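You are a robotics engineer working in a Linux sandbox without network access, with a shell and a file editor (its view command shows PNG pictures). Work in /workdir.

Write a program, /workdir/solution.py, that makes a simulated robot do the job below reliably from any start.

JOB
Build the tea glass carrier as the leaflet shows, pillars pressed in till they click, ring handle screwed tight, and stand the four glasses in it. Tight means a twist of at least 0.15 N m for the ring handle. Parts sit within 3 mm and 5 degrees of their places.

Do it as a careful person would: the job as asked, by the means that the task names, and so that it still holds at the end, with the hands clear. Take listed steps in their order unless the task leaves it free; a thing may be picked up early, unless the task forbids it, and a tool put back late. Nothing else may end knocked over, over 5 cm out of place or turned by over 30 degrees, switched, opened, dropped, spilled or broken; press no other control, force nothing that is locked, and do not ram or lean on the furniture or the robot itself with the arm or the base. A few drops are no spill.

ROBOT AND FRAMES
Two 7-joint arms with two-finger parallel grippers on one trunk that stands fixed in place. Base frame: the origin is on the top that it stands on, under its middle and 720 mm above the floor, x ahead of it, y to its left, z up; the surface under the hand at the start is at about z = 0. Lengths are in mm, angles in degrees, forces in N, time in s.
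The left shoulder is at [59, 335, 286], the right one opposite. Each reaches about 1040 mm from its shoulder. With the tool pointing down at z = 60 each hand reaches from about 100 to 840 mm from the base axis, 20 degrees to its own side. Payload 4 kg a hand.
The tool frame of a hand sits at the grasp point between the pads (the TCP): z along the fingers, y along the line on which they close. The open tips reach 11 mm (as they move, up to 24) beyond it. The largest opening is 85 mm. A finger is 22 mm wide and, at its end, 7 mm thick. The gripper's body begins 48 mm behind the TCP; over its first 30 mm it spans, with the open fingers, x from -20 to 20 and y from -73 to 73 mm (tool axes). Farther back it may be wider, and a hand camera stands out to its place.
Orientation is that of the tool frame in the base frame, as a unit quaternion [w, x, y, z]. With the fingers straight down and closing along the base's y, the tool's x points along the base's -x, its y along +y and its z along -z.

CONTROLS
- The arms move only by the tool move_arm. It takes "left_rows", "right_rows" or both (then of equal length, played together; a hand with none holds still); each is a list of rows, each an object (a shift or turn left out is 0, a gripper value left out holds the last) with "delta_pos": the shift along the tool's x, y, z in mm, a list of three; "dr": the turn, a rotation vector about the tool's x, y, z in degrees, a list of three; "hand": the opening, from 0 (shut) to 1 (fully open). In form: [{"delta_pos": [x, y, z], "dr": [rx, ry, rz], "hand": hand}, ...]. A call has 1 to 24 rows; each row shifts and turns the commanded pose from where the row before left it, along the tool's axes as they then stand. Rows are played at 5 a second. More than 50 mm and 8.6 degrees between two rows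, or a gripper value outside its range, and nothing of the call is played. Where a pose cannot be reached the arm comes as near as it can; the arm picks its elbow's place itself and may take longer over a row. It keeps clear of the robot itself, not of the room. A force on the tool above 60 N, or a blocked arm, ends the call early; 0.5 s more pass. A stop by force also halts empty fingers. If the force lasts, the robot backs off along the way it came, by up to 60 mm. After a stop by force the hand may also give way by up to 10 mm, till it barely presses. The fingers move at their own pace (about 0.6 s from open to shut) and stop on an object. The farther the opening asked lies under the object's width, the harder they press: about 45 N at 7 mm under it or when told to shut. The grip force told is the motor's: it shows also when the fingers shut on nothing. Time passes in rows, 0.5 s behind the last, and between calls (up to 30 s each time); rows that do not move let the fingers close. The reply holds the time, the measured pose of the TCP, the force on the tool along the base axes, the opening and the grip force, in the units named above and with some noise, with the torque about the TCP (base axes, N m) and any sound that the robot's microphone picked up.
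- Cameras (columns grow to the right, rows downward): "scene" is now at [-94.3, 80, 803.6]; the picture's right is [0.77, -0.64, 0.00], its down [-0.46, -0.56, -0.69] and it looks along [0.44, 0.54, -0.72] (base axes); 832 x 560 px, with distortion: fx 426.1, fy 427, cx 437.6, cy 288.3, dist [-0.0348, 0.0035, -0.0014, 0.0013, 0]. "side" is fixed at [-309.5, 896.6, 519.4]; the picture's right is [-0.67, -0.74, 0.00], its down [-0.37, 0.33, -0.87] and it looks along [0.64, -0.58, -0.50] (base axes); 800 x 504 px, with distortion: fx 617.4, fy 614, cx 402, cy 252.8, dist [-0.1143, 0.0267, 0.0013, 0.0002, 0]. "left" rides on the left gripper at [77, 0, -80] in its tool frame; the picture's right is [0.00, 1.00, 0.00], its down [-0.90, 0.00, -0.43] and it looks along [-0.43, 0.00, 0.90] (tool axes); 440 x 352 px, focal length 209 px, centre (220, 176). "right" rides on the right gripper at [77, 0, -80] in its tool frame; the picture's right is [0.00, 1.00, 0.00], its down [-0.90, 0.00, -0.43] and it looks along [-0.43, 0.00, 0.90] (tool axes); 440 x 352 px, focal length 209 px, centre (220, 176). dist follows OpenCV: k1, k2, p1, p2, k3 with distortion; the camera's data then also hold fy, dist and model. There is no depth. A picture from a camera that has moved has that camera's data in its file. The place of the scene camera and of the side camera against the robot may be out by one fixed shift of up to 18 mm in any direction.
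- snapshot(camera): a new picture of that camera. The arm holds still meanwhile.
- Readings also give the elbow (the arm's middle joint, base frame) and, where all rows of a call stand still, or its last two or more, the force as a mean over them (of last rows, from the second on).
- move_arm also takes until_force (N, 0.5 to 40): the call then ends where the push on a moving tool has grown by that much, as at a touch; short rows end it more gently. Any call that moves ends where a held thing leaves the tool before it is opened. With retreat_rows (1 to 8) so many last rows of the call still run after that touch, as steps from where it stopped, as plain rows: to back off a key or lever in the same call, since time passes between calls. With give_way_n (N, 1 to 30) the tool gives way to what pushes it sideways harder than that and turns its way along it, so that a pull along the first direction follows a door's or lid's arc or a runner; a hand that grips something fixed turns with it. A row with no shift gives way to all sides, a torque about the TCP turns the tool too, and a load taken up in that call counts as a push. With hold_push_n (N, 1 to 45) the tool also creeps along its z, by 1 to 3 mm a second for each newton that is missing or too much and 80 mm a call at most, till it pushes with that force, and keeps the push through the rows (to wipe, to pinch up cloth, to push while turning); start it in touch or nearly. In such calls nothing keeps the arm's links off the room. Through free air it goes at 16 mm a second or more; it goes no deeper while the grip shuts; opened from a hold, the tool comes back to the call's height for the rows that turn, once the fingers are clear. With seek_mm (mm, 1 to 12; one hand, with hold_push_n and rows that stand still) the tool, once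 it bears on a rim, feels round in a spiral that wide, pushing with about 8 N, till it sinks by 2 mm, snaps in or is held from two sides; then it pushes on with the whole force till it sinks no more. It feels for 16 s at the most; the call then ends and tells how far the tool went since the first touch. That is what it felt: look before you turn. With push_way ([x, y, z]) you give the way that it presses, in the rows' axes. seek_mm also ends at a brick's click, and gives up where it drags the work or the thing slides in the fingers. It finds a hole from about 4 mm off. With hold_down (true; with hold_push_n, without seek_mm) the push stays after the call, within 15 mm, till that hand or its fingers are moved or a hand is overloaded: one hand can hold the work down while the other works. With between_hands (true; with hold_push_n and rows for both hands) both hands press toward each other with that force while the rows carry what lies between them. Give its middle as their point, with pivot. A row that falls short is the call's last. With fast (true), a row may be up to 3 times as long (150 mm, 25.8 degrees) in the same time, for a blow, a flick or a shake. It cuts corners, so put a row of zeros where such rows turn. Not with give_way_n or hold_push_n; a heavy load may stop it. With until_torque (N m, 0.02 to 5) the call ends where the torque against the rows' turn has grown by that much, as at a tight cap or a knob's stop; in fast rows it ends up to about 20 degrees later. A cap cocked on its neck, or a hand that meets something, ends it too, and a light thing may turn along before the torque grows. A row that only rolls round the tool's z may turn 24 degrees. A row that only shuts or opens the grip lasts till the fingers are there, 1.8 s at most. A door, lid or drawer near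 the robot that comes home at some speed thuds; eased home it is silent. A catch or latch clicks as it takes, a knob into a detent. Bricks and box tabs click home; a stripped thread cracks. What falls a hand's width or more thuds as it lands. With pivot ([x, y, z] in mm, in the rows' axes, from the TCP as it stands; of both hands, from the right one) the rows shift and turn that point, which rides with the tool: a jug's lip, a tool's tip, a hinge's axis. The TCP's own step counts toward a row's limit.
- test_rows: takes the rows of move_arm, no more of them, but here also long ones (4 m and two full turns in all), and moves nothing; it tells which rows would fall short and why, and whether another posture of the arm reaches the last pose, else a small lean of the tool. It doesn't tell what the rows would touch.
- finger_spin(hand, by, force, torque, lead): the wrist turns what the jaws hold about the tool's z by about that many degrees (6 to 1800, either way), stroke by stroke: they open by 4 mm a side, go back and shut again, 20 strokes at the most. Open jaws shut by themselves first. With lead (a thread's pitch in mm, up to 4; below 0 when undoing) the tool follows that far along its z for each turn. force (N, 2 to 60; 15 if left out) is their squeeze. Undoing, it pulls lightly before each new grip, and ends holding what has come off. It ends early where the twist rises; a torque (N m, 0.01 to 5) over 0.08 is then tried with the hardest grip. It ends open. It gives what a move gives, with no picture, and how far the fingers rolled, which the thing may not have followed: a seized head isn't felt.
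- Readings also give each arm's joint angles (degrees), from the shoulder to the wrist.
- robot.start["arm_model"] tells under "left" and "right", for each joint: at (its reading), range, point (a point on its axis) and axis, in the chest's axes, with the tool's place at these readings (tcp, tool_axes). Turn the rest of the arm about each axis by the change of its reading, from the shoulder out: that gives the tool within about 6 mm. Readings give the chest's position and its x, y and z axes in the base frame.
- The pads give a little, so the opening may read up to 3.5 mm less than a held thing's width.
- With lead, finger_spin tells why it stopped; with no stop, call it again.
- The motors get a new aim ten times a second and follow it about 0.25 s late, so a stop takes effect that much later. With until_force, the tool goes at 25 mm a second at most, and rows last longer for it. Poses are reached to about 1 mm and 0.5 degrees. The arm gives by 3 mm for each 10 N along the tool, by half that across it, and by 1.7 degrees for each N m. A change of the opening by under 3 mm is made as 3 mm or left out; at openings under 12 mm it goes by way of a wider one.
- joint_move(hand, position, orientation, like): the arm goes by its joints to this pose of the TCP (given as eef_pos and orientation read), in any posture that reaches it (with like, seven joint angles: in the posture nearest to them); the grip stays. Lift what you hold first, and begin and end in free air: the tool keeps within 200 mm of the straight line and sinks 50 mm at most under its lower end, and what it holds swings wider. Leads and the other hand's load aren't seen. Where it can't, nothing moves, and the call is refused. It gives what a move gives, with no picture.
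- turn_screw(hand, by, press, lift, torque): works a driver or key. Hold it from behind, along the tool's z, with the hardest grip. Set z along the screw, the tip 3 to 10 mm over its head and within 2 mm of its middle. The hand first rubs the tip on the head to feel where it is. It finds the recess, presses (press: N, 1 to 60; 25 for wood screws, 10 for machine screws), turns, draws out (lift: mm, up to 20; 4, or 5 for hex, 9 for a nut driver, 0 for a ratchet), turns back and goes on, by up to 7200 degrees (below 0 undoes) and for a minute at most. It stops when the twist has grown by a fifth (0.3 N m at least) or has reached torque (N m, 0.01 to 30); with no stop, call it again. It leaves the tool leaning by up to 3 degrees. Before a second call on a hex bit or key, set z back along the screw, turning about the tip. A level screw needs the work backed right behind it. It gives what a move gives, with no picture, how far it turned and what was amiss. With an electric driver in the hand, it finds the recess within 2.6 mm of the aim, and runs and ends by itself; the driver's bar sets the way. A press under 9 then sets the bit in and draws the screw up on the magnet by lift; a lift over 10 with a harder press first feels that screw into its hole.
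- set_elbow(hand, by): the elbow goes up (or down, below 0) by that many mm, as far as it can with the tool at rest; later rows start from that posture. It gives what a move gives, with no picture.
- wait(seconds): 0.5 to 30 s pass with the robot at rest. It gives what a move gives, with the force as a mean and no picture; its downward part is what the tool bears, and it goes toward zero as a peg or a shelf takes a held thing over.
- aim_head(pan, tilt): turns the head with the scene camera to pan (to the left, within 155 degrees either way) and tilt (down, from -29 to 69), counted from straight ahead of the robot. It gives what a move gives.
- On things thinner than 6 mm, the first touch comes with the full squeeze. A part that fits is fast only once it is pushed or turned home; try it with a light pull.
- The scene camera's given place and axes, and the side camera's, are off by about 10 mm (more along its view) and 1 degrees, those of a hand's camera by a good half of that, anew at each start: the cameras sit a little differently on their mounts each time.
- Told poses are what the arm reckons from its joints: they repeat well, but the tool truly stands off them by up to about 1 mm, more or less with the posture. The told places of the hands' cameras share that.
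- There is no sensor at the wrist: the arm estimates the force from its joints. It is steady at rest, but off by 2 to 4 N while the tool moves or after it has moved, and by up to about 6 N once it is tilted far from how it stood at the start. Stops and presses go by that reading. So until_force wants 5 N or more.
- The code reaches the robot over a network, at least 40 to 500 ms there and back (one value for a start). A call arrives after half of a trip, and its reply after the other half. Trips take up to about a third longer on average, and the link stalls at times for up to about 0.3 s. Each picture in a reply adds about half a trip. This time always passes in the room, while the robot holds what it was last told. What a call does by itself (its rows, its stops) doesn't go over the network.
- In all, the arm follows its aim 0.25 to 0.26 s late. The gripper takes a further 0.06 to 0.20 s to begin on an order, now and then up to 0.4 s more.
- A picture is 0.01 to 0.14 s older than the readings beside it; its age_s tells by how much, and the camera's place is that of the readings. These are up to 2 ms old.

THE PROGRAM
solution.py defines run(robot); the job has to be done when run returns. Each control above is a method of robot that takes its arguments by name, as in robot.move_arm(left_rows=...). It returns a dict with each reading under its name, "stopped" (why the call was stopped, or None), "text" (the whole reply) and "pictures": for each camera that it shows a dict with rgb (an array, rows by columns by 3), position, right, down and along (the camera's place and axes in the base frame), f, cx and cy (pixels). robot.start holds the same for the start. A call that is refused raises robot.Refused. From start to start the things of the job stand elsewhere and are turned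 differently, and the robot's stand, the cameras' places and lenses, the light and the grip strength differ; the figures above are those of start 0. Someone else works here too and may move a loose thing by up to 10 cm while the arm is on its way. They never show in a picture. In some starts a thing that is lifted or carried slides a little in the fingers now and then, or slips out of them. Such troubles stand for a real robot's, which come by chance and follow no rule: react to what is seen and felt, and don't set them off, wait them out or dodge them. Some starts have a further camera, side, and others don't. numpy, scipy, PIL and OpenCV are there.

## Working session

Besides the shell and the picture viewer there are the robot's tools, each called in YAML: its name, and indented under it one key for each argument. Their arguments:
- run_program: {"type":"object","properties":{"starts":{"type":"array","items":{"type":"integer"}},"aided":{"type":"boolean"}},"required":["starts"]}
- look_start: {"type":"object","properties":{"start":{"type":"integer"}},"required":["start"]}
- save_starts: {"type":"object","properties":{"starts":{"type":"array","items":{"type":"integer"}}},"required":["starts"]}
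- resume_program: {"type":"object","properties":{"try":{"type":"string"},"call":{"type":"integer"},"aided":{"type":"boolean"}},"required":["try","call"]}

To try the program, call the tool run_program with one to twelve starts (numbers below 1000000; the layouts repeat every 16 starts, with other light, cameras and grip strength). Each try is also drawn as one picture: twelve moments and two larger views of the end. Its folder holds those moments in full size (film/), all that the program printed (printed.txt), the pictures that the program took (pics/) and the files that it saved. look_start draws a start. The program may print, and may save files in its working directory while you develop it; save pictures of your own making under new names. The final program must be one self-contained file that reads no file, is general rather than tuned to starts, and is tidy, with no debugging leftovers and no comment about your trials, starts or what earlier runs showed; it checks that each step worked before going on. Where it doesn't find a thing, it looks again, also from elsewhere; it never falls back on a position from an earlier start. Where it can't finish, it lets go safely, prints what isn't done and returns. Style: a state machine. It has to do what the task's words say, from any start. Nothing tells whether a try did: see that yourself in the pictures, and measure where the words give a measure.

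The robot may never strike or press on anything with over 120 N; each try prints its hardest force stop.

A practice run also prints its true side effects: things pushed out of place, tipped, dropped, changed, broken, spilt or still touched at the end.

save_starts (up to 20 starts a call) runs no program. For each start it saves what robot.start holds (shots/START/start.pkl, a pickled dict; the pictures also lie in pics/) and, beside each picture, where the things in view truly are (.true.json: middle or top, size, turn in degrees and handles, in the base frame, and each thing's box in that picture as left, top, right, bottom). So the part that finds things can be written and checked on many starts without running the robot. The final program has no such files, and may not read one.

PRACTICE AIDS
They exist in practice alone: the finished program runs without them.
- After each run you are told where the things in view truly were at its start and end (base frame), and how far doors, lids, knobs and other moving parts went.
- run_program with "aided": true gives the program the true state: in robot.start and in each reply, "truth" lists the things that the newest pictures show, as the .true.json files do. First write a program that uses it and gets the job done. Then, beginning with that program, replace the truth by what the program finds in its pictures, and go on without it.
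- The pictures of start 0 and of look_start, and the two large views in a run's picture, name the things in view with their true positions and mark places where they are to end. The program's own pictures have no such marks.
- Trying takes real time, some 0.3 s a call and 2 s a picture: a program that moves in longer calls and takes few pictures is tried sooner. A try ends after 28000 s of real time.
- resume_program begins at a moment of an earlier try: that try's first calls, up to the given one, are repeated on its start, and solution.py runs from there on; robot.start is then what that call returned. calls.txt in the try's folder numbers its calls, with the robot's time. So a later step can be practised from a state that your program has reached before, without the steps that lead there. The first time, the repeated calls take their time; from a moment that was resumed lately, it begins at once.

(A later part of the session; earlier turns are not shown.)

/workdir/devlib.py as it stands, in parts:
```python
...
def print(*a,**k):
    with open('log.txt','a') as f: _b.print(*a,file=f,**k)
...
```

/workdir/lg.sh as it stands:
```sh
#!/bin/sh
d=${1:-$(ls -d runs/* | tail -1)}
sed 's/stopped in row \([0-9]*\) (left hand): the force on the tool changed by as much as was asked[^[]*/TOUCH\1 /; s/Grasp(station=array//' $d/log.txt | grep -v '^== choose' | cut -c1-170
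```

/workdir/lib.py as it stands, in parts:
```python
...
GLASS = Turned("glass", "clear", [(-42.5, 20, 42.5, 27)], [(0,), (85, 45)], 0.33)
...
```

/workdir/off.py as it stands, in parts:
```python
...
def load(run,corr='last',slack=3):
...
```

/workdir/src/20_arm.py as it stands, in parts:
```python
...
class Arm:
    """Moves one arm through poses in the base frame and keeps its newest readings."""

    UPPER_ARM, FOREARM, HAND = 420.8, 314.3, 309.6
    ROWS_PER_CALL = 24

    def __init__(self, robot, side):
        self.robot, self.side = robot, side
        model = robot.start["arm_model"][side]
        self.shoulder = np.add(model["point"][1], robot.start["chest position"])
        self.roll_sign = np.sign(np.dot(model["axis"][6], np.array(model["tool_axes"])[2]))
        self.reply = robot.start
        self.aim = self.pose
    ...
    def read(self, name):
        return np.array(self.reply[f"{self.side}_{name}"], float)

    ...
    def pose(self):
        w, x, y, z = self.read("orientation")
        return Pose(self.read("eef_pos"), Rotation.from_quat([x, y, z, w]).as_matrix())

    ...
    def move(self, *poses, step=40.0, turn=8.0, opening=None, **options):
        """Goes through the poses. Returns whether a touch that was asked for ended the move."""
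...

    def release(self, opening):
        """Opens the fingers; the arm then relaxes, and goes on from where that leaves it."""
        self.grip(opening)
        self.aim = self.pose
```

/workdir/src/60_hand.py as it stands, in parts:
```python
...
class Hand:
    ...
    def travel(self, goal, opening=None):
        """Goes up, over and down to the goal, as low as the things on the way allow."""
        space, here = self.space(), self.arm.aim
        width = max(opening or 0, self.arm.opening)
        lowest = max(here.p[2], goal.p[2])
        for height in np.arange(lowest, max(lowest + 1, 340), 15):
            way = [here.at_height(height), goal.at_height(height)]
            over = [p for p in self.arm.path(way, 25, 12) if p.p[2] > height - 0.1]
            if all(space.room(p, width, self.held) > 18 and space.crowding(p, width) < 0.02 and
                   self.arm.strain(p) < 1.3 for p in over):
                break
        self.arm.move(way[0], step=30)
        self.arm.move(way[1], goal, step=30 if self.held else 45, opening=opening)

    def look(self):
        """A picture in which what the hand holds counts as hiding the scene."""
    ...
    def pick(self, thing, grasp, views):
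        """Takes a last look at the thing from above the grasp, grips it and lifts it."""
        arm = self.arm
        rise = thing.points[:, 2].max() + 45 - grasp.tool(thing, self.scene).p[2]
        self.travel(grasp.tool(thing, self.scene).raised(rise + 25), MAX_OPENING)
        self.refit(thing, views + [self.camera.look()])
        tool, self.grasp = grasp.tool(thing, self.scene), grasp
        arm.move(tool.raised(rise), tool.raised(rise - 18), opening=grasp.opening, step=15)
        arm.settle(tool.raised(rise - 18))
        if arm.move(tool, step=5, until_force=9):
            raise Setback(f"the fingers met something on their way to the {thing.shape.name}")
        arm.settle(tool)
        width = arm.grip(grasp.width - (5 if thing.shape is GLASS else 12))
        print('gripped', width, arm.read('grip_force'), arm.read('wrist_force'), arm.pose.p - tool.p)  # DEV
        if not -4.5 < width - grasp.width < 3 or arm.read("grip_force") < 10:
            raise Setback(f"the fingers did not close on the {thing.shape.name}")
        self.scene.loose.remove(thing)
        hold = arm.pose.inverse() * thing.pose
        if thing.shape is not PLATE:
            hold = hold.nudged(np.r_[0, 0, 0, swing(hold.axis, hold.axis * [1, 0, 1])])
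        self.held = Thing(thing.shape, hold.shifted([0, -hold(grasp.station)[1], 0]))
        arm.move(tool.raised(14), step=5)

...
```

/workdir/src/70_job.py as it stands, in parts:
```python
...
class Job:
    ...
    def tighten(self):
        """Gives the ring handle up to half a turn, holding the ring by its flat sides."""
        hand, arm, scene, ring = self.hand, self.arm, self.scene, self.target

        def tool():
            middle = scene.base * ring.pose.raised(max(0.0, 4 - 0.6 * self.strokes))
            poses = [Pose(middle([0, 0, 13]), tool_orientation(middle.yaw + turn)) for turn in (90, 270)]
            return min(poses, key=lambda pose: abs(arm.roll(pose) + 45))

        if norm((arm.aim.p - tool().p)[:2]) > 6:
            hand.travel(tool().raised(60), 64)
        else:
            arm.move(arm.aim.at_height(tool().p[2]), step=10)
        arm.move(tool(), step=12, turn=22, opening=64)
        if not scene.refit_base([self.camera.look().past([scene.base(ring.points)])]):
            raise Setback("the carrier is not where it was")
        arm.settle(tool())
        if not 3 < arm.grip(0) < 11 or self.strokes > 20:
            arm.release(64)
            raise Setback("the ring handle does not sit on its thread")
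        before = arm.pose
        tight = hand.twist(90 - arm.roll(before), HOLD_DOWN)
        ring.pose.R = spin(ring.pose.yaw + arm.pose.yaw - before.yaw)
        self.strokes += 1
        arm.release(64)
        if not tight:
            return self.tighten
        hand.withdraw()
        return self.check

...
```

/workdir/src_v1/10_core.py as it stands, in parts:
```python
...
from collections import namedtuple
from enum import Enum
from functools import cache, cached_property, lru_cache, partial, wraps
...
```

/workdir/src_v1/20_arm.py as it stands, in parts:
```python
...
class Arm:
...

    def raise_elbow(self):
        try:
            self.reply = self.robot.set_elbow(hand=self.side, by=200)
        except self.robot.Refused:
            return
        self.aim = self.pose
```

resume_program:
  try: "011_start20"
  call: 204
  aided: true

```text
start 20: the program ran to its end; ended at 918 s after 326 calls; force stops 0; side effects: none; picture: runs/014_start20/film.png
truly, at the start (base frame, mm): teal hole plate middle [249.0, 225.0, 22.0], turned -90.0 degrees; red sleeve middle [373.0, 64.0, 34.0], turned -109.0 degrees; tea glass middle [193.0, 396.0, 52.0], turned 175.0 degrees; tea glass middle [299.0, 380.0, 52.0], turned -90.0 degrees; tea glass middle [401.0, 363.0, 52.0], turned 48.0 degrees; tea glass middle [549.0, 370.0, 43.0], turned -139.0 degrees; brass pillar middle [217.0, 107.0, 41.0], turned -90.0 degrees; brass pillar middle [217.0, 52.0, 41.0], turned -90.0 degrees; brass pillar middle [272.0, 107.0, 41.0], turned -90.0 degrees; brass pillar middle [272.0, 52.0, 41.0], turned -90.0 degrees; ring handle middle [490.0, 56.0, 18.0], turned -35.0 degrees; mug middle [383.0, 575.0, 124.0], turned -128.0 degrees; tea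 cup middle [473.0, 581.0, 116.0], turned -97.0 degrees; tea cup middle [547.0, 573.0, 116.0], turned -92.0 degrees; mug middle [314.0, 582.0, 124.0], turned -114.0 degrees; serving tray middle [450.0, 650.0, 100.0], turned -90.0 degrees
truly, at the end (base frame, mm): teal hole plate middle [426.0, 225.0, 74.0], turned -89.0 degrees; red sleeve middle [427.0, 226.0, 102.0], turned -75.0 degrees; tea glass middle [466.0, 264.0, 72.0], turned 146.0 degrees; tea glass middle [388.0, 184.0, 72.0], turned -134.0 degrees; tea glass middle [386.0, 264.0, 72.0], turned 64.0 degrees; tea glass middle [468.0, 185.0, 72.0], turned 153.0 degrees; brass pillar middle [363.0, 224.0, 49.0], turned -89.0 degrees; brass pillar middle [491.0, 226.0, 49.0], turned -44.0 degrees; brass pillar middle [426.0, 289.0, 49.0], turned 31.0 degrees; ring handle middle [427.0, 225.0, 157.0], turned -124.0 degrees; carrier base middle [427.0, 225.0, 73.0], turned -89.0 degrees; pale parts board middle [343.0, 225.0, 11.0], turned -90.0 degrees; glass carrier leaflet middle [665.0, 225.0, 133.0], turned -90.0 degrees; tea bag middle [382.0, -325.0, 4.0], turned 24.0 degrees; saucer middle [275.0, -270.0, 9.0], turned -90.0 degrees; milk jug middle [480.0, -200.0, 50.0], turned 60.0 degrees
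```

```bash
cd /workdir; ./lg.sh
```

```text
== fetch 356.1
refit ring handle [489.54  54.06  18.79] d [ 0.15 -0.05  0.61] tilt 104.1 sup 0.91 n 223 score 0.72
      v2 true-est [ 0.5  1.9 -0.8] tilt 103/104.1
STAND cost 4.667885093244153
plan STAND ([0. , 0. , 6.5]), width=45, depth=8, yaw=0, lean=55)
refit ring handle [489.67  54.21  19.07] d [0.13 0.14 0.27] tilt 104.1 sup 0.87 n 302 score 0.57
      v3 true-est [ 0.3  1.8 -1.1] tilt 103/104.1
gripped 43.1 34.8 [-1.2  0.3  0.7] [-0.08 -0.57  0.01]
== put_down 394.0
goal (array([347.09,  32.91,  38.99]), 180)
held ring handle [-0.91 -0.   21.7 ] [-0.03  0.23  0.08 -0.01  0.01 -0.  ] 0.50 [-1.12  0.34  2.57  0.02  1.36 -0.05] 0.88 n 69 43.1
      v4 true-est [1.  1.3 0.5] tilt 1/1.5 moved 3.5
held ring handle [-2.03  0.34 24.27] [-0.64  0.12 -0.23 -0.   -0.03 -0.  ] 0.90 [-0.79  0.14 -0.25  0.   -0.04 -0.01] 0.91 n 69 43.1
      v5 true-est [1.3 1.1 0.3] tilt 2/0.2 moved 0.7
lower [-0.99 -0.89  4.11] [-0.5  0.8 -1. ] TOUCH6 []
== fetch 411.3
refit ring handle [345.88  32.27  38.98] d [-1.21 -0.65 -0.  ] tilt 0.0 sup 0.89 n 44 score 0.60
      v6 true-est [1.1 0.7 0. ] tilt 0/0.0
MOUNT cost 1.1500310150670543
plan MOUNT ([ -0.,  -0., -22.]), width=26, depth=5.5, yaw=90, lean=0)
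refit ring handle [345.87  32.26  38.98] d [-0.01 -0.01 -0.  ] tilt 0.0 sup 0.87 n 89 score 0.64
      v7 true-est [1.1 0.7 0. ] tilt 0/0.0
gripped 25.6 39.9 [-0.4  0.7 -0.5] [0.23 0.04 0.02]
== mount 440.6
goal (array([427.45, 223.6 , 157.03]), -165)
held ring handle [-0.04 -0.   -2.98] [0.22 0.03 0.12 0.11 0.09 0.06] 0.86 [-0.19 -0.03  1.39  0.2  -0.51  0.09] 0.89 n 35 25.6
      v8 true-est [0.2 0.3 0.2] tilt 0/0.3 moved 0.3
base [428.03 223.6   77.04] 0.22 sup 0.96 n 129
held ring handle [ 0.18  0.03 -2.86] [ 0.08 -0.16  0.06  0.07  0.03  0.07] 0.73 [-0.23 -0.26  1.38  0.11 -1.21  0.2 ] 0.89 n 35 25.6
      v9 true-est [0.1 1.2 1.8] tilt 1/1.5 moved 1.9
base [427.99 223.63  77.04] 0.24 sup 0.97 n 249
held ring handle [-0.05 -0.24 -1.48] [0.03 0.03 0.02 0.07 0.01 0.07] 0.94 [ 0.31  0.05 -0.03  0.11 -0.48  0.16] 0.94 n 36 25.6
      v10 true-est [0.6 0.7 1.7] tilt 1/0.3 moved 0.1
base [428.02 223.6   77.06] 0.24 sup 0.97 n 368
lower [0.5 0.4 3.6] [-1.9  0.5  0.7] TOUCH4 []
== start_thread 458.3
twist [428.4 224.3 158. ] [-3.   0.4  6.7] [ 0.24 -0.2  -0.07] 25.6 86 
== tighten 467.3
base [427.74 224.07  77.06] 0.16 sup 1.00 n 132
twist [429.1 225.3 174. ] [-4.6  2.1 21.2] [ 0.18  0.07 -0.04] 6.8 90 
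== tighten 487.6
base [427.76 223.96  77.07] 0.15 sup 0.99 n 132
twist [428.8 224.9 173.3] [-3.   2.2 21.1] [ 0.34 -0.01 -0.08] 6.8 90 
== tighten 503.4
base [427.64 224.04  77.07] 0.17 sup 0.99 n 132
twist [428.8 225.1 172.4] [-4.9  3.4 21.1] [ 0.17 -0.22 -0.02] 6.8 90 
== tighten 526.1
base [427.82 223.77  77.08] 0.17 sup 0.98 n 132
twist [428.8 224.6 172.1] [-4.9  2.7 23. ] [-0.04 -0.01  0.03] 6.8 90 
== tighten 545.9
base [427.53 223.53  77.08] 0.01 sup 1.00 n 132
twist [428.6 224.9 171.1] [-4.6  3.3 21.1] [ 0.16 -0.29  0.18] 6.8 90 
== tighten 566.2
base [426.98 224.13  77.09] 0.24 sup 0.98 n 132
twist [428.5 225.2 170.6] [-2.   3.2 21.1] [ 0.1   0.2  -0.05] 6.8 90 
== tighten 587.5
base [426.8  224.1   77.09] 0.15 sup 1.00 n 130
twist [427.8 224.6 169.8] [-4.1  1.  21.9] [ 0.37 -0.05  0.14] 7.2 89 
== tighten 608.2
base [426.61 224.23  77.09] 0.11 sup 0.98 n 131
twist [426.7 224.3 170.2] [-1.1 -1.  -0.2] [ 0.51 -0.08 -0.07] 6.8 -76 stopped in row 6 (left hand): the torque grew by t
proof [426.8 224.4 170.2] [-3.7 -1.7 21.7] [0.13 0.54 0.53] 7.2 -72
== check 627.1
base [425.7  224.64  77.09] 1.05 sup 0.99 n 148
seated? ring handle 1 [ 0.58 -0.06 -0.9 ] tilt 0.7 score 0.50
== fetch 631.3
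refit glass [401.23 362.57  51.49] d [ 0.85  0.26 -0.  ] tilt 0.0 sup 1.00 n 37 score 0.76
      v20 true-est [0.8 0.4 0.5] tilt 0/0.0
MOUNT cost 0.9184517599986299
plan MOUNT ([ 0.,  0., 32.]), width=54, depth=12, yaw=270, lean=-10)
refit glass [401.03 362.1   51.49] d [-0.2  -0.47 -0.  ] tilt 0.0 sup 0.87 n 101 score 0.58
      v21 true-est [1.  0.9 0.5] tilt 0/0.0
gripped 52.4 18.8 [-0.5  0.1 -2.1] [0.07 0.19 0.14]
== mount 655.4
goal (array([384.98, 263.9 ,  71.59]), 16)
held glass [ 5.2  -0.   40.41] [-0.23 -0.08  0.02 -0.03 -0.01  0.  ] 0.80 [-2.99 -0.06  4.67  0.02  1.26 -0.  ] 0.89 n 53 52.4
      v22 true-est [ 0.1  0.7 -0. ] tilt 0/0.2 moved 0.3
base [426.29 223.82  77.09] 1.26 sup 1.00 n 71
held glass [ 4.97 -0.08 40.43] [-0.17 -0.03  0.06  0.01  0.07 -0.  ] 0.80 [-1.77 -0.2   2.18  0.05  1.09 -0.01] 0.85 n 53 52.4
      v23 true-est [-0.5  1.3  0.9] tilt 0/0.2 moved 0.2
base [426.37 223.96  77.09] 1.29 sup 0.99 n 141
lower [ 0.42 -0.04 -0.21] [-0.5  0.3  2. ] TOUCH14 []
== check 677.5
base [425.79 224.48  77.09] 1.04 sup 0.98 n 85
seated? glass 1 [-0.84 -0.3  -1.22] tilt 0.3 score 0.64
== fetch 681.8
refit glass [298.41 379.08  51.5 ] d [ 0.03  0.07 -0.  ] tilt 0.0 sup 1.00 n 61 score 0.77
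      v25 true-est [1.6 0.9 0.5] tilt 0/0.0
MOUNT cost 1.102301813432667
plan MOUNT ([ 0.,  0., 32.]), width=54, depth=12, yaw=300, lean=10)
refit glass [298.73 379.15  51.5 ] d [ 0.32  0.07 -0.  ] tilt 0.0 sup 0.99 n 116 score 0.76
      v26 true-est [1.3 0.8 0.5] tilt 0/0.0
gripped 53.6 19.8 [-1.4  0.7  0. ] [-0.19 -0.05 -0.07]
== mount 708.6
goal (array([386.52, 183.76,  71.58]), -44)
held glass [-5.5  -0.   40.15] [-0.07  0.08  0.11 -0.06  0.16 -0.01] 0.82 [-1.66  0.23  2.74 -0.21  0.66 -0.04] 0.88 n 48 53.6
      v27 true-est [1.2 0.2 1.4] tilt 1/0.2 moved 0.3
base [426.05 224.22  77.09] 1.10 sup 0.93 n 89
held glass [-5.57  0.08 40.26] [-0.07  0.02  0.08 -0.07  0.06 -0.01] 0.89 [-1.63  0.14  2.55 -0.25  0.19 -0.04] 0.98 n 49 53.6
      v28 true-est [0.6 0.8 0.9] tilt 1/0.3 moved 0.2
base [425.96 224.22  77.09] 1.10 sup 0.93 n 175
lower [-0.14 -0.11 -0.39] [1.1 1.3 1.8] None []
== check 731.9
base [425.84 224.18  77.09] 1.23 sup 0.87 n 62
seated? glass 1 [-0.02 -0.53 -0.81] tilt 0.5 score 0.65
== fetch 735.6
refit glass [192.26 394.64  51.5 ] d [-0.13 -0.19 -0.  ] tilt 0.0 sup 0.79 n 61 score 0.60
      v30 true-est [1.7 1.4 0.5] tilt 0/0.0
MOUNT cost 2.2969672064082625
plan MOUNT ([ 0.,  0., 32.]), width=54, depth=12, yaw=210, lean=-20)
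refit glass [192.32 395.08  51.5 ] d [ 0.06  0.45 -0.  ] tilt 0.0 sup 0.79 n 126 score 0.57
      v31 true-est [1.7 0.9 0.5] tilt 0/0.0
gripped 53.2 18.7 [ 0.1 -0.7 -1.1] [-0.91  0.02  0.12]
== mount 764.0
goal (array([464.98, 265.03,  71.59]), -29)
held glass [11.48  0.   38.69] [-0.11  0.02  0.1  -0.05  0.09  0.02] 0.83 [-1.41 -0.14  2.29 -0.09  0.96  0.03] 0.92 n 53 53.2
      v32 true-est [1.5 0.8 1. ] tilt 0/0.2 moved 0.2
base [425.67 224.24  77.08] 1.02 sup 0.97 n 69
held glass [11.37  0.02 38.79] [-0.13 -0.01  0.07 -0.06  0.05  0.02] 0.88 [-1.83 -0.14  3.22 -0.08  0.64  0.03] 0.93 n 54 53.2
      v33 true-est [1.7 1.1 0.9] tilt 0/0.3 moved 0.2
base [425.73 224.19  77.08] 1.04 sup 0.97 n 138
lower [-0.28 -0.69 -0.36] [0.3 0.8 4.2] None []
== check 788.0
base [425.79 223.87  77.08] 1.10 sup 1.00 n 57
seated? glass 1 [-0.63  0.09 -1.68] tilt 1.3 score 0.68
== fetch 791.7
refit glass [549.68 368.66  43.34] d [-0.07  0.16 -0.78] tilt 43.7 sup 0.78 n 215 score 0.60
      v37 true-est [-0.7  1.3 -0.3] tilt 44/43.7
STAND cost 0.8883741958133581
plan STAND ([ 0.,  0., 14.]), width=50, depth=14, yaw=180, lean=10)
refit glass [549.51 368.68  43.16] d [-0.17  0.02 -0.18] tilt 44.0 sup 0.80 n 279 score 0.61
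      v38 true-est [-0.5  1.3 -0.2] tilt 44/44.0
gripped 50.7 23.0 [-1.6 -0.7 -1.4] [0.67 0.34 0.38]
== put_down 825.4
goal (array([472.28,  47.34,  51.48]), 0)
held glass [-11.94  -0.    16.06] [ 0.22 -0.07  0.01 -0.02 -0.05 -0.02] 0.87 [ 0.59 -0.34  0.16 -0.11 -0.11 -0.15] 0.91 n 23 50.7
      v39 true-est [0.7 0.7 1.5] tilt 1/0.3 moved 0.3
lower [ 1.14 -1.11  2.66] [-0.3  0.5  0.7] TOUCH6 []
== fetch 841.1
refit glass [472.68  46.49  51.48] d [ 0.4  -0.85 -0.  ] tilt 0.0 sup 0.91 n 57 score 0.66
      v40 true-est [1.3 1.5 0.5] tilt 0/0.0
MOUNT cost 0.9458287227957428
plan MOUNT ([ 0.,  0., 32.]), width=54, depth=12, yaw=210, lean=-10)
refit glass [472.54  46.35  51.48] d [-0.15 -0.14 -0.  ] tilt 0.0 sup 0.88 n 121 score 0.63
      v41 true-est [1.5 1.6 0.5] tilt 0/0.0
gripped 53.6 19.8 [-1.4  0.7 -0.9] [-0.04  0.09  0.55]
== mount 862.2
goal (array([466.56, 184.65,  71.58]), -59)
held glass [ 5.64 -0.   40.76] [ 0.03  0.03  0.08 -0.06  0.07  0.01] 0.84 [-0.46  0.02  0.96 -0.13  0.51  0.02] 0.87 n 52 53.6
      v42 true-est [1.5 0.1 0.6] tilt 0/0.1 moved 0.1
base [425.47 224.34  77.08] 1.11 sup 0.98 n 41
held glass [ 5.67  0.03 40.84] [-0.1   0.11  0.06 -0.01 -0.05  0.  ] 0.80 [-1.44  0.08  3.32 -0.08  0.51  0.01] 0.78 n 51 53.6
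      v43 true-est [ 1.3 -0.4  0.8] tilt 0/0.1 moved 0.2
base [425.27 224.38  77.08] 1.10 sup 0.99 n 81
lower [ 0.51 -0.33 -0.23] [-0.3  0.8  2.3] None []
== check 884.8
base [425.47 223.81  77.08] 0.99 sup 1.00 n 26
seated? glass 1 [-0.55  0.52 -1.39] tilt 1.5 score 0.68
== inspect 888.4
base [425.5  224.    77.07] 0.94 sup 1.00 n 26
base [426.37 224.32  77.07] 1.01 sup 1.00 n 94
seated? plate 4 [-0.09  0.02 -0.72] tilt 0.4 score 0.52
seated? sleeve 4 [0.26 0.49 0.78] tilt 0.9 score 0.30
seated? ring handle 4 [ 0.26 -0.11 -0.64] tilt 0.2 score 0.56
seated? glass 4 [ 0.68 -0.52  0.13] tilt 1.6 score 0.53
seated? glass 4 [-0.46  0.32 -0.14] tilt 1.7 score 0.54
seated? glass 4 [-0.05 -0.03 -0.53] tilt 1.2 score 0.54
seated? glass 4 [0.57 0.02 0.09] tilt 0.9 score 0.53
== finish 914.0
The carrier is built and the four glasses stand in it.
```

View /workdir/runs/014_start20/film.png

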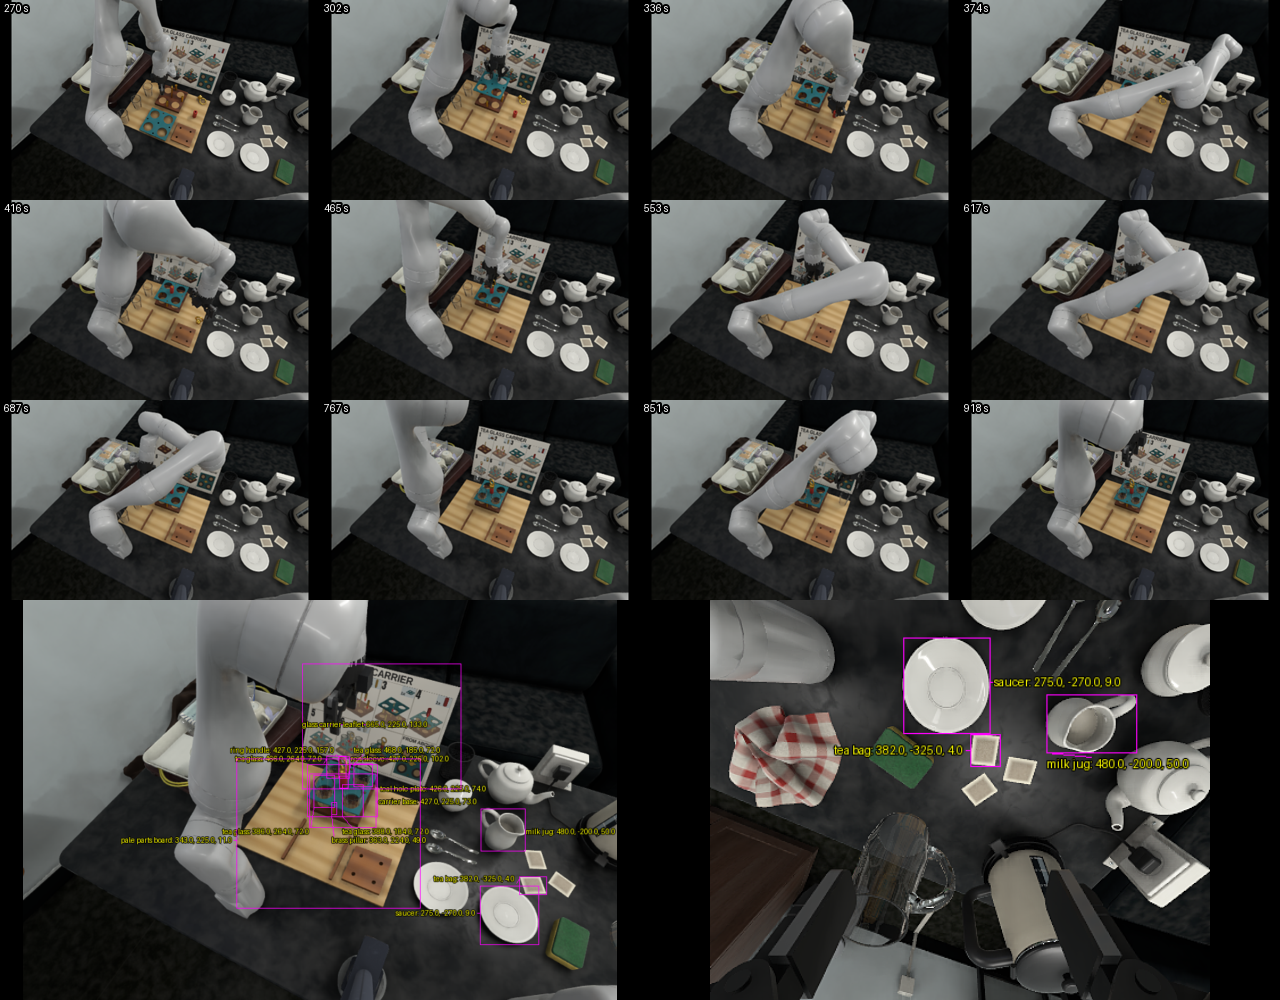

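```bash
cd /workdir && python3 - <<'E'
import pickle,glob,numpy as np
np.set_printoptions(precision=0,suppress=True,linewidth=200)
for f in sorted(glob.glob('runs/014_start20/view*.pkl')):
    d=pickle.load(open(f,'rb'));j=d['joints']
    if abs(j[2])>40: print(f[-7:-4],d['t'],d['tool'][0],j,'elbow z %.0f'%(286+420.8*np.cos(np.radians(j[1]))))
E
awk '$2>487 && $2<504' runs/014_start20/calls.txt | cut -c1-120
```

```text
001 365.4 [436.  43. 114.] [ 89.  44.  57. 110. -22.  34.   2.] elbow z 591
002 372.0 [501.  -1. 114.] [ 62.  70.  64.  48. -39. 102. -78.] elbow z 430
003 377.5 [481.  40. 108.] [ 94.  83.  81.  80. -26.  70. -84.] elbow z 340
007 423.2 [345.  32. 138.] [ 89.  39.  65. 109. -41.  59. -96.] elbow z 615
008 445.7 [427. 224. 208.] [ 66.  30.  73. 108. -31.  66. -87.] elbow z 652
009 448.3 [427. 224. 171.] [ 63.  32.  69. 112. -36.  60. -84.] elbow z 642
010 450.4 [428. 224. 172.] [ 64.  33.  70. 112. -34.  61. -85.] elbow z 639
011 472.3 [428. 223. 174.] [ 69.  54.  96. 111. -54.  83. -33.] elbow z 534
012 492.6 [428. 224. 173.] [ 68.  58. 101. 112. -56.  87. -27.] elbow z 510
013 508.6 [427. 223. 173.] [ 69.  56. 100. 112. -56.  85. -28.] elbow z 519
014 531.2 [426. 223. 163.] [ 67.  63. 104. 113. -60.  91. -24.] elbow z 479
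015 551.0 [428. 223. 171.] [ 67.  63. 105. 112. -59.  92. -24.] elbow z 480
016 571.3 [428. 223. 171.] [ 67.  63. 105. 112. -59.  93. -23.] elbow z 476
017 592.8 [427. 224. 171.] [ 67.  60. 102. 112. -58.  90. -26.] elbow z 495
018 613.4 [427. 224. 170.] [ 68.  57.  99. 112. -56.  86. -29.] elbow z 515
019 631.3 [409. 172. 263.] [ 88.  57. 102.  95. -33.  88. -16.] elbow z 514
020 636.5 [379. 326. 154.] [ 74.  51. 103. 130. -51.  59.  -6.] elbow z 549
021 643.0 [401. 364. 164.] [ 40.  45.  90. 118. -52.  80. -18.] elbow z 583
022 660.5 [385. 265. 180.] [ 62.  52. 106. 123. -56.  88. -42.] elbow z 547
023 662.8 [385. 265. 168.] [ 61.  53. 104. 124. -58.  87. -41.] elbow z 542
024 681.8 [422. 222. 178.] [ 62.  64.  90.  90. -41. 100. -60.] elbow z 469
025 686.6 [350. 362. 148.] [ 45.  64.  93. 109. -41.  93. -57.] elbow z 470
026 691.9 [300. 378. 164.] [ 60.  55. 112. 132. -43.  75. -46.] elbow z 526
027 714.5 [386. 182. 179.] [ 84.  61. 105. 113. -51.  84. -43.] elbow z 488
028 716.6 [387. 182. 168.] [ 84.  63. 105. 114. -52.  84. -42.] elbow z 480
029 735.6 [386. 169. 192.] [ 80.  58. 106. 113. -55.  90. -52.] elbow z 509
030 741.0 [245. 377. 148.] [ 49.  59. 100. 128. -35.  82. -46.] elbow z 501
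031 747.3 [196. 396. 164.] [ 34.  19.  78. 135. -15.  62.  26.] elbow z 685
032 770.8 [467. 264. 179.] [ 41.  48.  64.  86. -35.  91.  26.] elbow z 568
033 772.8 [467. 264. 168.] [ 41.  49.  63.  87. -36.  90.  26.] elbow z 564
034 791.7 [451. 265. 191.] [ 57.  34.  73. 107. -36.  66.  29.] elbow z 634
035 796.5 [508. 332. 139.] [ 62.  45.  73. 116. -39.  37.  28.] elbow z 584
036 801.6 [496. 380. 140.] [ 21.  28.  53. 125. -71.  43.  52.] elbow z 658
037 806.4 [535. 368. 153.] [ 29.  41.  56.  95. -37.  65.  37.] elbow z 604
038 810.8 [558. 369. 162.] [ 30.  36.  55. 101. -41.  53.  43.] elbow z 626
040 846.1 [460.  41. 161.] [ 72.  46.  65.  91. -44.  71. -29.] elbow z 579
041 850.9 [474.  48. 164.] [ 61.  48.  60.  84. -47.  82. -25.] elbow z 570
042 868.1 [468. 184. 180.] [ 52.  38.  51.  91. -25.  74.  33.] elbow z 618
043 870.2 [467. 185. 168.] [ 51.  39.  50.  92. -26.  73.  34.] elbow z 615
044 888.4 [452. 193. 191.] [ 55.  28.  52. 104. -25.  61.  36.] elbow z 658
045 892.7 [421. 254. 399.] [ 66.  12.  69.  84. -11.  92.   2.] elbow z 698
046 897.4 [430. 224. 246.] [ 63.  21.  64. 104. -21.  68.   8.] elbow z 678
047 903.5 [339. 185. 215.] [128.  45. 107. 134. -25.  37. -68.] elbow z 584
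048 908.4 [386. 137. 216.] [100.  45.  75. 104.  -7.  65. -57.] elbow z 585
049 914.0 [426. 228. 247.] [ 71.  29.  82. 105. -31.  73. -70.] elbow z 653
281 487.6 s move_arm
282 488.9 s move_arm
283 492.6 s move_arm
284 493.1 s snapshot
285 495.1 s move_arm
286 501.3 s move_arm
287 503.4 s move_arm
```

```bash
cd /workdir && python3 - <<'E'
def sub(f,a,b):
    s=open(f).read();assert a in s,(f,a);open(f,'w').write(s.replace(a,b,1))
sub('src/20_arm.py','''    def release(self''','''    def raise_elbow(self):
        """Takes the elbow back up if it has sunk toward the things on the table."""
        if (height := self.read("elbow")[2]) < self.LOW_ELBOW:
            with suppress(self.robot.Refused):
                self.reply = self.robot.set_elbow(hand=self.side, by=self.LOW_ELBOW + 140 - height)
            print('elbow', height, self.read('elbow')[2], self.pose.p - self.aim.p)  # DEV
            self.aim = self.pose

    def release(self''')
sub('src/20_arm.py','    ROWS_PER_CALL = 24','    LOW_ELBOW = 530.0\n    ROWS_PER_CALL = 24')
sub('src/10_core.py','from enum import Enum','from contextlib import suppress\nfrom enum import Enum')
sub('src/60_hand.py','''self.arm.move(way[1], goal, step=30 if self.held else 45, opening=opening)
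''','''self.arm.move(way[1], goal, step=30 if self.held else 45, opening=opening)
        self.arm.raise_elbow()
''')
sub('src/60_hand.py','''        self.arm.move(way[0], step=30)
''','''        if height > here.p[2] + 1:
            self.arm.move(way[0], step=30)
''')
sub('src/60_hand.py','(5 if thing.shape is GLASS else 12)','(8 if thing.shape is GLASS else 12)')
sub('src/70_job.py','''step=12, turn=22, opening=64)
''','''step=12, turn=22, opening=64)
        arm.raise_elbow()
''')
E
python3 build.py devlib.py
```

```text
(no output)
```

run_program:
  starts: [32,35,42,47]
  aided: true

```text
start 32: the program ran to its end; ended at 2189 s after 1500 calls; force stops 0; side effects: none; picture: runs/015_start32/film.png
truly, at the start (base frame, mm): teal hole plate middle [249.0, 425.0, 22.0], turned -90.0 degrees; red sleeve middle [504.0, 252.0, 34.0], turned 98.0 degrees; tea glass middle [107.0, 595.0, 23.0], turned 92.0 degrees; tea glass middle [309.0, 605.0, 52.0], turned 90.0 degrees; tea glass middle [384.0, 580.0, 52.0], turned -90.0 degrees; tea glass middle [551.0, 562.0, 44.0], turned -165.0 degrees; brass pillar middle [217.0, 307.0, 41.0], turned -90.0 degrees; brass pillar middle [217.0, 252.0, 41.0], turned -90.0 degrees; brass pillar middle [272.0, 307.0, 41.0], turned -90.0 degrees; brass pillar middle [272.0, 252.0, 41.0], turned -90.0 degrees; ring handle middle [397.0, 287.0, 18.0], turned -47.0 degrees; mug middle [383.0, 775.0, 124.0], turned -128.0 degrees; tea cup middle [473.0, 781.0, 116.0], turned -97.0 degrees; milk jug middle [480.0, 0.0, 50.0], turned 60.0 degrees; tea cup middle [547.0, 773.0, 116.0], turned -92.0 degrees; mug middle [314.0, 782.0, 124.0], turned -114.0 degrees
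truly, at the end (base frame, mm): teal hole plate middle [432.0, 425.0, 74.0], turned -88.0 degrees; red sleeve middle [431.0, 425.0, 102.0], turned 128.0 degrees; tea glass middle [107.0, 595.0, 23.0], turned 92.0 degrees; tea glass middle [371.0, 590.0, 52.0], turned 103.0 degrees; tea glass middle [389.0, 464.0, 72.0], turned -103.0 degrees; tea glass middle [551.0, 562.0, 44.0], turned -165.0 degrees; brass pillar middle [434.0, 361.0, 49.0], turned -133.0 degrees; brass pillar middle [368.0, 423.0, 49.0], turned 77.0 degrees; brass pillar middle [430.0, 489.0, 49.0], turned -44.0 degrees; brass pillar middle [496.0, 427.0, 49.0], turned -58.0 degrees; ring handle middle [432.0, 425.0, 157.0], turned 82.0 degrees; pale parts board middle [344.0, 425.0, 11.0], turned -90.0 degrees; carrier base middle [432.0, 425.0, 73.0], turned -88.0 degrees; glass carrier leaflet middle [665.0, 425.0, 133.0], turned -90.0 degrees; tea bag middle [382.0, -125.0, 4.0], turned 24.0 degrees; teaspoon middle [380.0, 90.0, 7.0], turned 93.0 degrees

start 35: the program ran to its end; ended at 965 s after 722 calls; force stops 0; side effects: none; picture: runs/015_start35/film.png
truly, at the start (base frame, mm): teal hole plate middle [249.0, 175.0, 22.0], turned -90.0 degrees; red sleeve middle [537.0, 20.0, 11.0], turned -89.0 degrees; tea glass middle [206.0, 338.0, 52.0], turned -95.0 degrees; tea glass middle [299.0, 330.0, 52.0], turned -90.0 degrees; tea glass middle [429.0, 292.0, 52.0], turned -175.0 degrees; tea glass middle [546.0, 319.0, 43.0], turned 79.0 degrees; brass pillar middle [217.0, 57.0, 41.0], turned -90.0 degrees; brass pillar middle [217.0, 2.0, 41.0], turned -90.0 degrees; brass pillar middle [272.0, 57.0, 41.0], turned -90.0 degrees; brass pillar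 middle [272.0, 2.0, 41.0], turned -90.0 degrees; ring handle middle [411.0, 0.0, 18.0], turned 146.0 degrees; mug middle [383.0, 525.0, 124.0], turned -128.0 degrees; tea cup middle [473.0, 531.0, 116.0], turned -97.0 degrees; serving tray middle [450.0, 600.0, 100.0], turned -90.0 degrees; mixture packet middle [483.0, 670.0, 108.0], turned 178.0 degrees; peanut packet middle [550.0, 660.0, 128.0], turned -91.0 degrees
truly, at the end (base frame, mm): teal hole plate middle [433.0, 126.0, 74.0], turned -87.0 degrees; red sleeve middle [433.0, 126.0, 102.0], turned 48.0 degrees; tea glass middle [352.0, 265.0, 52.0], turned 179.0 degrees; tea glass middle [477.0, 88.0, 72.0], turned -165.0 degrees; tea glass middle [471.0, 167.0, 72.0], turned 155.0 degrees; tea glass middle [547.0, 318.0, 43.0], turned 79.0 degrees; brass pillar middle [496.0, 130.0, 49.0], turned -87.0 degrees; brass pillar middle [428.0, 190.0, 49.0], turned -176.0 degrees; brass pillar middle [436.0, 62.0, 49.0], turned -71.0 degrees; brass pillar middle [368.0, 122.0, 49.0], turned -71.0 degrees; ring handle middle [432.0, 126.0, 157.0], turned 27.0 degrees; mug middle [383.0, 525.0, 124.0], turned -128.0 degrees; mug middle [314.0, 532.0, 124.0], turned -114.0 degrees; carrier base middle [432.0, 126.0, 73.0], turned -86.0 degrees; pale parts board middle [340.0, 143.0, 11.0], turned -93.0 degrees; milk jug middle [480.0, -250.0, 50.0], turned 60.0 degrees

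start 42: the program ran to its end; ended at 963 s after 655 calls; force stops 0; side effects: none; picture: runs/015_start42/film.png
truly, at the start (base frame, mm): teal hole plate middle [249.0, 225.0, 22.0], turned -90.0 degrees; red sleeve middle [500.0, 86.0, 34.0], turned -162.0 degrees; tea glass middle [125.0, 426.0, 23.0], turned 79.0 degrees; tea glass middle [299.0, 380.0, 52.0], turned -90.0 degrees; tea glass middle [403.0, 367.0, 52.0], turned -70.0 degrees; tea glass middle [480.0, 350.0, 52.0], turned 83.0 degrees; brass pillar middle [217.0, 107.0, 41.0], turned -90.0 degrees; brass pillar middle [217.0, 52.0, 41.0], turned -90.0 degrees; brass pillar middle [272.0, 107.0, 41.0], turned -90.0 degrees; brass pillar middle [272.0, 52.0, 41.0], turned -90.0 degrees; ring handle middle [401.0, 61.0, 18.0], turned 77.0 degrees; mug middle [383.0, 575.0, 124.0], turned -128.0 degrees; mug middle [314.0, 582.0, 124.0], turned -114.0 degrees; tea cup middle [473.0, 581.0, 116.0], turned -97.0 degrees; tea cup middle [547.0, 573.0, 116.0], turned -92.0 degrees; serving tray middle [450.0, 650.0, 100.0], turned -90.0 degrees
truly, at the end (base frame, mm): teal hole plate middle [419.0, 191.0, 74.0], turned -95.0 degrees; red sleeve middle [420.0, 190.0, 102.0], turned -148.0 degrees; tea glass middle [124.0, 422.0, 23.0], turned 76.0 degrees; tea glass middle [463.0, 228.0, 72.0], turned -112.0 degrees; tea glass middle [382.0, 235.0, 72.0], turned -62.0 degrees; tea glass middle [458.0, 148.0, 72.0], turned -75.0 degrees; brass pillar middle [356.0, 195.0, 49.0], turned -94.0 degrees; brass pillar middle [483.0, 186.0, 49.0], turned -50.0 degrees; brass pillar middle [415.0, 127.0, 49.0], turned -80.0 degrees; brass pillar middle [424.0, 254.0, 49.0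], turned 160.0 degrees; ring handle middle [420.0, 191.0, 157.0], turned 35.0 degrees; mug middle [331.0, 575.0, 124.0], turned -113.0 degrees; tea bag middle [382.0, -325.0, 4.0], turned 24.0 degrees; saucer middle [275.0, -270.0, 9.0], turned -90.0 degrees; mug middle [399.0, 569.0, 124.0], turned -127.0 degrees; milk jug middle [480.0, -200.0, 50.0], turned 60.0 degrees

start 47: the program ran to its end; ended at 1489 s after 1114 calls; force stops 0; side effects: none; picture: runs/015_start47/film.png
truly, at the start (base frame, mm): teal hole plate middle [249.0, 225.0, 22.0], turned -90.0 degrees; red sleeve middle [499.0, 113.0, 34.0], turned 28.0 degrees; tea glass middle [130.0, 406.0, 23.0], turned 108.0 degrees; tea glass middle [299.0, 380.0, 52.0], turned -90.0 degrees; tea glass middle [420.0, 386.0, 52.0], turned -36.0 degrees; tea glass middle [506.0, 340.0, 52.0], turned 0.0 degrees; brass pillar middle [217.0, 107.0, 41.0], turned -90.0 degrees; brass pillar middle [217.0, 52.0, 41.0], turned -90.0 degrees; brass pillar middle [272.0, 107.0, 41.0], turned -90.0 degrees; brass pillar middle [272.0, 52.0, 41.0], turned -90.0 degrees; ring handle middle [484.0, 20.0, 13.0], turned -171.0 degrees; mug middle [383.0, 575.0, 124.0], turned -128.0 degrees; tea cup middle [472.0, 581.0, 116.0], turned -97.0 degrees; mug middle [314.0, 582.0, 124.0], turned -114.0 degrees; milk jug middle [480.0, -200.0, 50.0], turned 60.0 degrees; teapot lid middle [651.0, -213.0, 110.0], turned 70.0 degrees
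truly, at the end (base frame, mm): teal hole plate middle [422.0, 191.0, 74.0], turned -101.0 degrees; red sleeve middle [422.0, 191.0, 102.0], turned 35.0 degrees; tea glass middle [128.0, 407.0, 23.0], turned 111.0 degrees; tea glass middle [390.0, 236.0, 72.0], turned -74.0 degrees; tea glass middle [421.0, 362.0, 52.0], turned -39.0 degrees; tea glass middle [505.0, 311.0, 52.0], turned -3.0 degrees; brass pillar middle [360.0, 203.0, 49.0], turned -100.0 degrees; brass pillar middle [486.0, 179.0, 49.0], turned -56.0 degrees; brass pillar middle [411.0, 128.0, 49.0], turned -86.0 degrees; brass pillar middle [435.0, 254.0, 49.0], turned -56.0 degrees; ring handle middle [423.0, 191.0, 157.0], turned 42.0 degrees; mug middle [314.0, 582.0, 124.0], turned -114.0 degrees; mug middle [383.0, 575.0, 124.0], turned -128.0 degrees; tea cup middle [472.0, 581.0, 116.0], turned -97.0 degrees; paper napkin middle [325.0, 699.0, 92.0], its own corners [[257.0, 766.0, 117.0], [254.0, 631.0, 114.0], [404.0, 631.0, 88.0], [404.0, 767.0, 88.0]], 100% lying open; paper napkin middle [325.0, 700.0, 90.0], its own corners [[257.0, 767.0, 115.0], [254.0, 631.0, 112.0], [404.0, 632.0, 87.0], [404.0, 768.0, 87.0]], 98% lying open
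```

```bash
cd /workdir; for d in runs/015*; do echo "# $d"; grep -a -B3 -A1 -E "Setback|HEARD|Not done|is built" $d/log.txt | cut -c1-200 | head -50; done
```

```text
# runs/015_start32
      v30 true-est [ 1.6 -0.7  0.2] tilt 0/0.2 moved 0.5
base [429.13 424.98  29.01] -0.14 sup 0.95 n 171
lower [ 0.09 -0.03  6.77] [ 1.4 -0.1 -0.5] stopped in row 4 (left hand): the force on the tool changed by as much as was asked; the commanded pose now lies on the row's line, as far along as the tool 
Setback: the pillar does not go in.
== recover 235.3
--
      v39 true-est [-1.8  1.6  1.3] tilt 0/0.1 moved 0.1
base [429.89 424.7   28.98] 0.10 sup 0.94 n 259
lower [ 0.76 -0.92  5.78] [-1.2 -0.6 -0.2] stopped in row 4 (left hand): the force on the tool changed by as much as was asked; the commanded pose now lies on the row's line, as far along as the tool 
Setback: the pillar does not go in.
== recover 299.0
--
      v42 true-est [-1.7  2.2  1.1] tilt 0/0.2 moved 0.4
base [429.84 424.91  28.97] -0.11 sup 0.93 n 177
lower [-0.75  0.08  7.96] [ 0.1 -0.5  1.7] stopped in row 3 (left hand): the force on the tool changed by as much as was asked; the commanded pose now lies on the row's line, as far along as the tool 
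Setback: the pillar does not go in.
== recover 314.6
--
plan MOUNT Grasp(station=array([ 0.,  0., 32.]), width=54, depth=12, yaw=330, lean=10)
refit glass [311.04 606.47  51.5 ] d [ 0.26  0.26 -0.  ] tilt 0.0 sup 0.46 n 103 score -0.06
      v82 true-est [ 60.2 -16.2   0.5] tilt 0/0.0
Setback: the glass is not where it was.
== recover 738.5
--
   glass [552.04 560.71  43.58] 43 0.47
   glass [106.77 595.11  23.21] 85 0.41
== choose 897.1
Setback: no sleeve is in sight.
== recover 897.1
--
   glass [551.85 560.77  43.94] 43 0.45
   glass [107.05 594.64  23.23] 85 0.41
== choose 1066.5
Setback: no sleeve is in sight.
== recover 1066.5
--
   glass [551.88 560.79  44.19] 43 0.46
   glass [107.7  593.89  24.31] 84 0.41
== choose 1236.3
Setback: no sleeve is in sight.
== recover 1236.3
--
   glass [551.99 560.7   44.13] 43 0.48
   glass [107.64 593.92  24.4 ] 84 0.42
== choose 1405.2
Setback: no sleeve is in sight.
== recover 1405.2
--
   glass [552.19 560.84  43.32] 43 0.46
   glass [107.94 593.45  24.7 ] 85 0.42
# runs/015_start35
      v20 true-est [ 0.1  0.2 -0.2] tilt 1/0.3 moved 0.1
base [428.93 174.28  29.06] -0.01 sup 1.00 n 159
lower [ 0.4  -0.5   7.37] [-0.7 -0.3 -0.1] stopped in row 4 (left hand): the force on the tool changed by as much as was asked; the commanded pose now lies on the row's line, as far along as the tool 
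Setback: the pillar does not go in.
== recover 117.0
--
== fetch 699.0
refit glass [301.97 327.75  51.5 ] d [ 2.68 -1.19  0.  ] tilt 0.0 sup 0.19 n 58 score 0.07
      v88 true-est [  6.7 -29.9   0.5] tilt 0/0.0
Setback: the glass is not where it was.
== recover 701.9
--
seated? glass 5 [ 0.11  0.03 -1.87] tilt 2.9 score 0.10
seated? glass 5 [ 0.07  0.09 -0.35] tilt 4.2 score 0.16
elbow 527.0 554.8 [ 0.31  0.91 -0.49]
Setback: a pose is out of reach.
== recover 739.0
--
gripped 52.7 28.1 [-1.  -0.1 -1.7] [ 0.35 -0.61  0.92]
== mount 924.8
goal (array([395.13,  82.71,  71.58]), -117)
Setback: a pose is out of reach.
== recover 930.2
Setback: a pose is out of reach.
== recover 932.5
Setback: a pose is out of reach.
== recover 934.7
Setback: a pose is out of reach.
== recover 936.9
Setback: a pose is out of reach.
== recover 939.1
Setback: a pose is out of reach.
== recover 941.3
Setback: a pose is out of reach.
== recover 943.5
Setback: a pose is out of reach.
== recover 945.7
Setback: a pose is out of reach.
== recover 947.9
Setback: a pose is out of reach.
== finish 950.1
goal (array([354.01, 303.19,  51.51]), -80)
Not done: 2 x glass.
# runs/015_start42
      v20 true-est [-1.1 -0.3 -0. ] tilt 0/0.0 moved 0.2
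base [430.66 225.16  29.03] -0.52 sup 1.00 n 159
lower [-0.13 -0.2   7.32] [-0.3  1.9  1.4] stopped in row 4 (left hand): the force on the tool changed by as much as was asked; the commanded pose now lies on the row's line, as far along as the tool 
Setback: the pillar does not go in.
== recover 126.5
--
      v35 true-est [-0.5  0.5 -2.6] tilt 2/0.2 moved 0.3
base [429.95 225.15  29.08] -0.29 sup 0.94 n 465
lower [ 0.34  0.69 11.08] [-0.8 -0.2  1.1] stopped in row 3 (left hand): the force on the tool changed by as much as was asked; the commanded pose now lies on the row's line, as far along as the tool 
Setback: the pillar does not go in.
== recover 222.8
--
gripped 43.3 36.4 [ 2.3 -0.1  0.8] [0.06 0.81 0.18]
== put_down 407.4
goal (array([371.21,  70.64,  38.99]), 0)
Setback: a pose is out of reach.
== recover 414.2
--
== fetch 669.4
refit glass [398.92 368.02  51.5 ] d [-4.33 -0.25  0.  ] tilt 0.0 sup 0.28 n 60 score 0.11
      v80 true-est [ -1.3 -21.3   0.5] tilt 0/0.0
Setback: the glass is not where it was.
== recover 672.0
--
gripped 48.9 40.2 [ 1.7 -0.1  0.8] [-0.    0.17  0.11]
== put_down 894.1
goal (array([296.62, 390.47,  32.63]), -90)
Setback: a pose is out of reach.
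== recover 903.3
--
      v110 true-est [-0.5  0.5 -0.2] tilt 97/96.5 moved 0.3
== put_down 906.5
goal (array([296.62, 390.47,  32.63]), -90)
Setback: a pose is out of reach.
== recover 908.0
--
      v111 true-est [-0.7  0.5  0.1] tilt 95/93.8 moved 0.3
== put_down 911.2
goal (array([296.62, 390.47,  32.63]), -90)
Setback: a pose is out of reach.
== recover 912.9
--
      v112 true-est [-0.2 -0.3  0.1] tilt 93/91.8 moved 0.2
== put_down 916.1
goal (array([296.62, 390.47,  32.63]), -90)
Setback: a pose is out of reach.
== recover 917.5
--
      v113 true-est [-0.1  0.3 -0. ] tilt 91/90.5 moved 0.2
== put_down 920.7
# runs/015_start47
      v45 true-est [ 0.4 -0.1 -0.1] tilt 2/0.1 moved 0.3
base [428.79 224.5   77.09] -0.15 sup 0.97 n 273
lower [ 0.16  0.27 10.59] [ 1.5  1.9 -1.2] stopped in row 16 (left hand): the force on the tool changed by as much as was asked; the commanded pose now lies on the row's line, as far along as the tool
Setback: the sleeve does not go in.
== recover 336.1
--
== fetch 666.6
refit glass [419.55 386.63  51.51] d [-0.66  0.84 -0.  ] tilt 0.0 sup 0.16 n 37 score -0.05
      v78 true-est [  0.8 -23.8   0.5] tilt 0/0.0
Setback: the glass is not where it was.
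== recover 669.1
--
   glass [129.08 406.16  23.84] 83 0.47
== choose 726.7
== fetch 726.7
Setback: the glass cannot be looked at.
== recover 726.7
--
   glass [129.04 406.04  23.76] 83 0.48
== choose 816.6
== fetch 816.6
Setback: the glass cannot be looked at.
== recover 816.6
--
   glass [129.07 406.15  23.65] 83 0.48
== choose 906.8
== fetch 906.8
Setback: the glass cannot be looked at.
== recover 906.8
--
   glass [129.14 406.29  23.65] 83 0.48
== choose 997.6
== fetch 997.6
Setback: the glass cannot be looked at.
== recover 997.6
--
   glass [129.3  406.06  23.82] 83 0.46
== choose 1089.4
== fetch 1089.4
Setback: the glass cannot be looked at.
== recover 1089.4
--
   glass [129.47 406.02  23.77] 83 0.47
== choose 1181.0
== fetch 1181.0
Setback: the glass cannot be looked at.
== recover 1181.0
--
   glass [129.49 406.12  24.11] 83 0.47
== choose 1271.5
```

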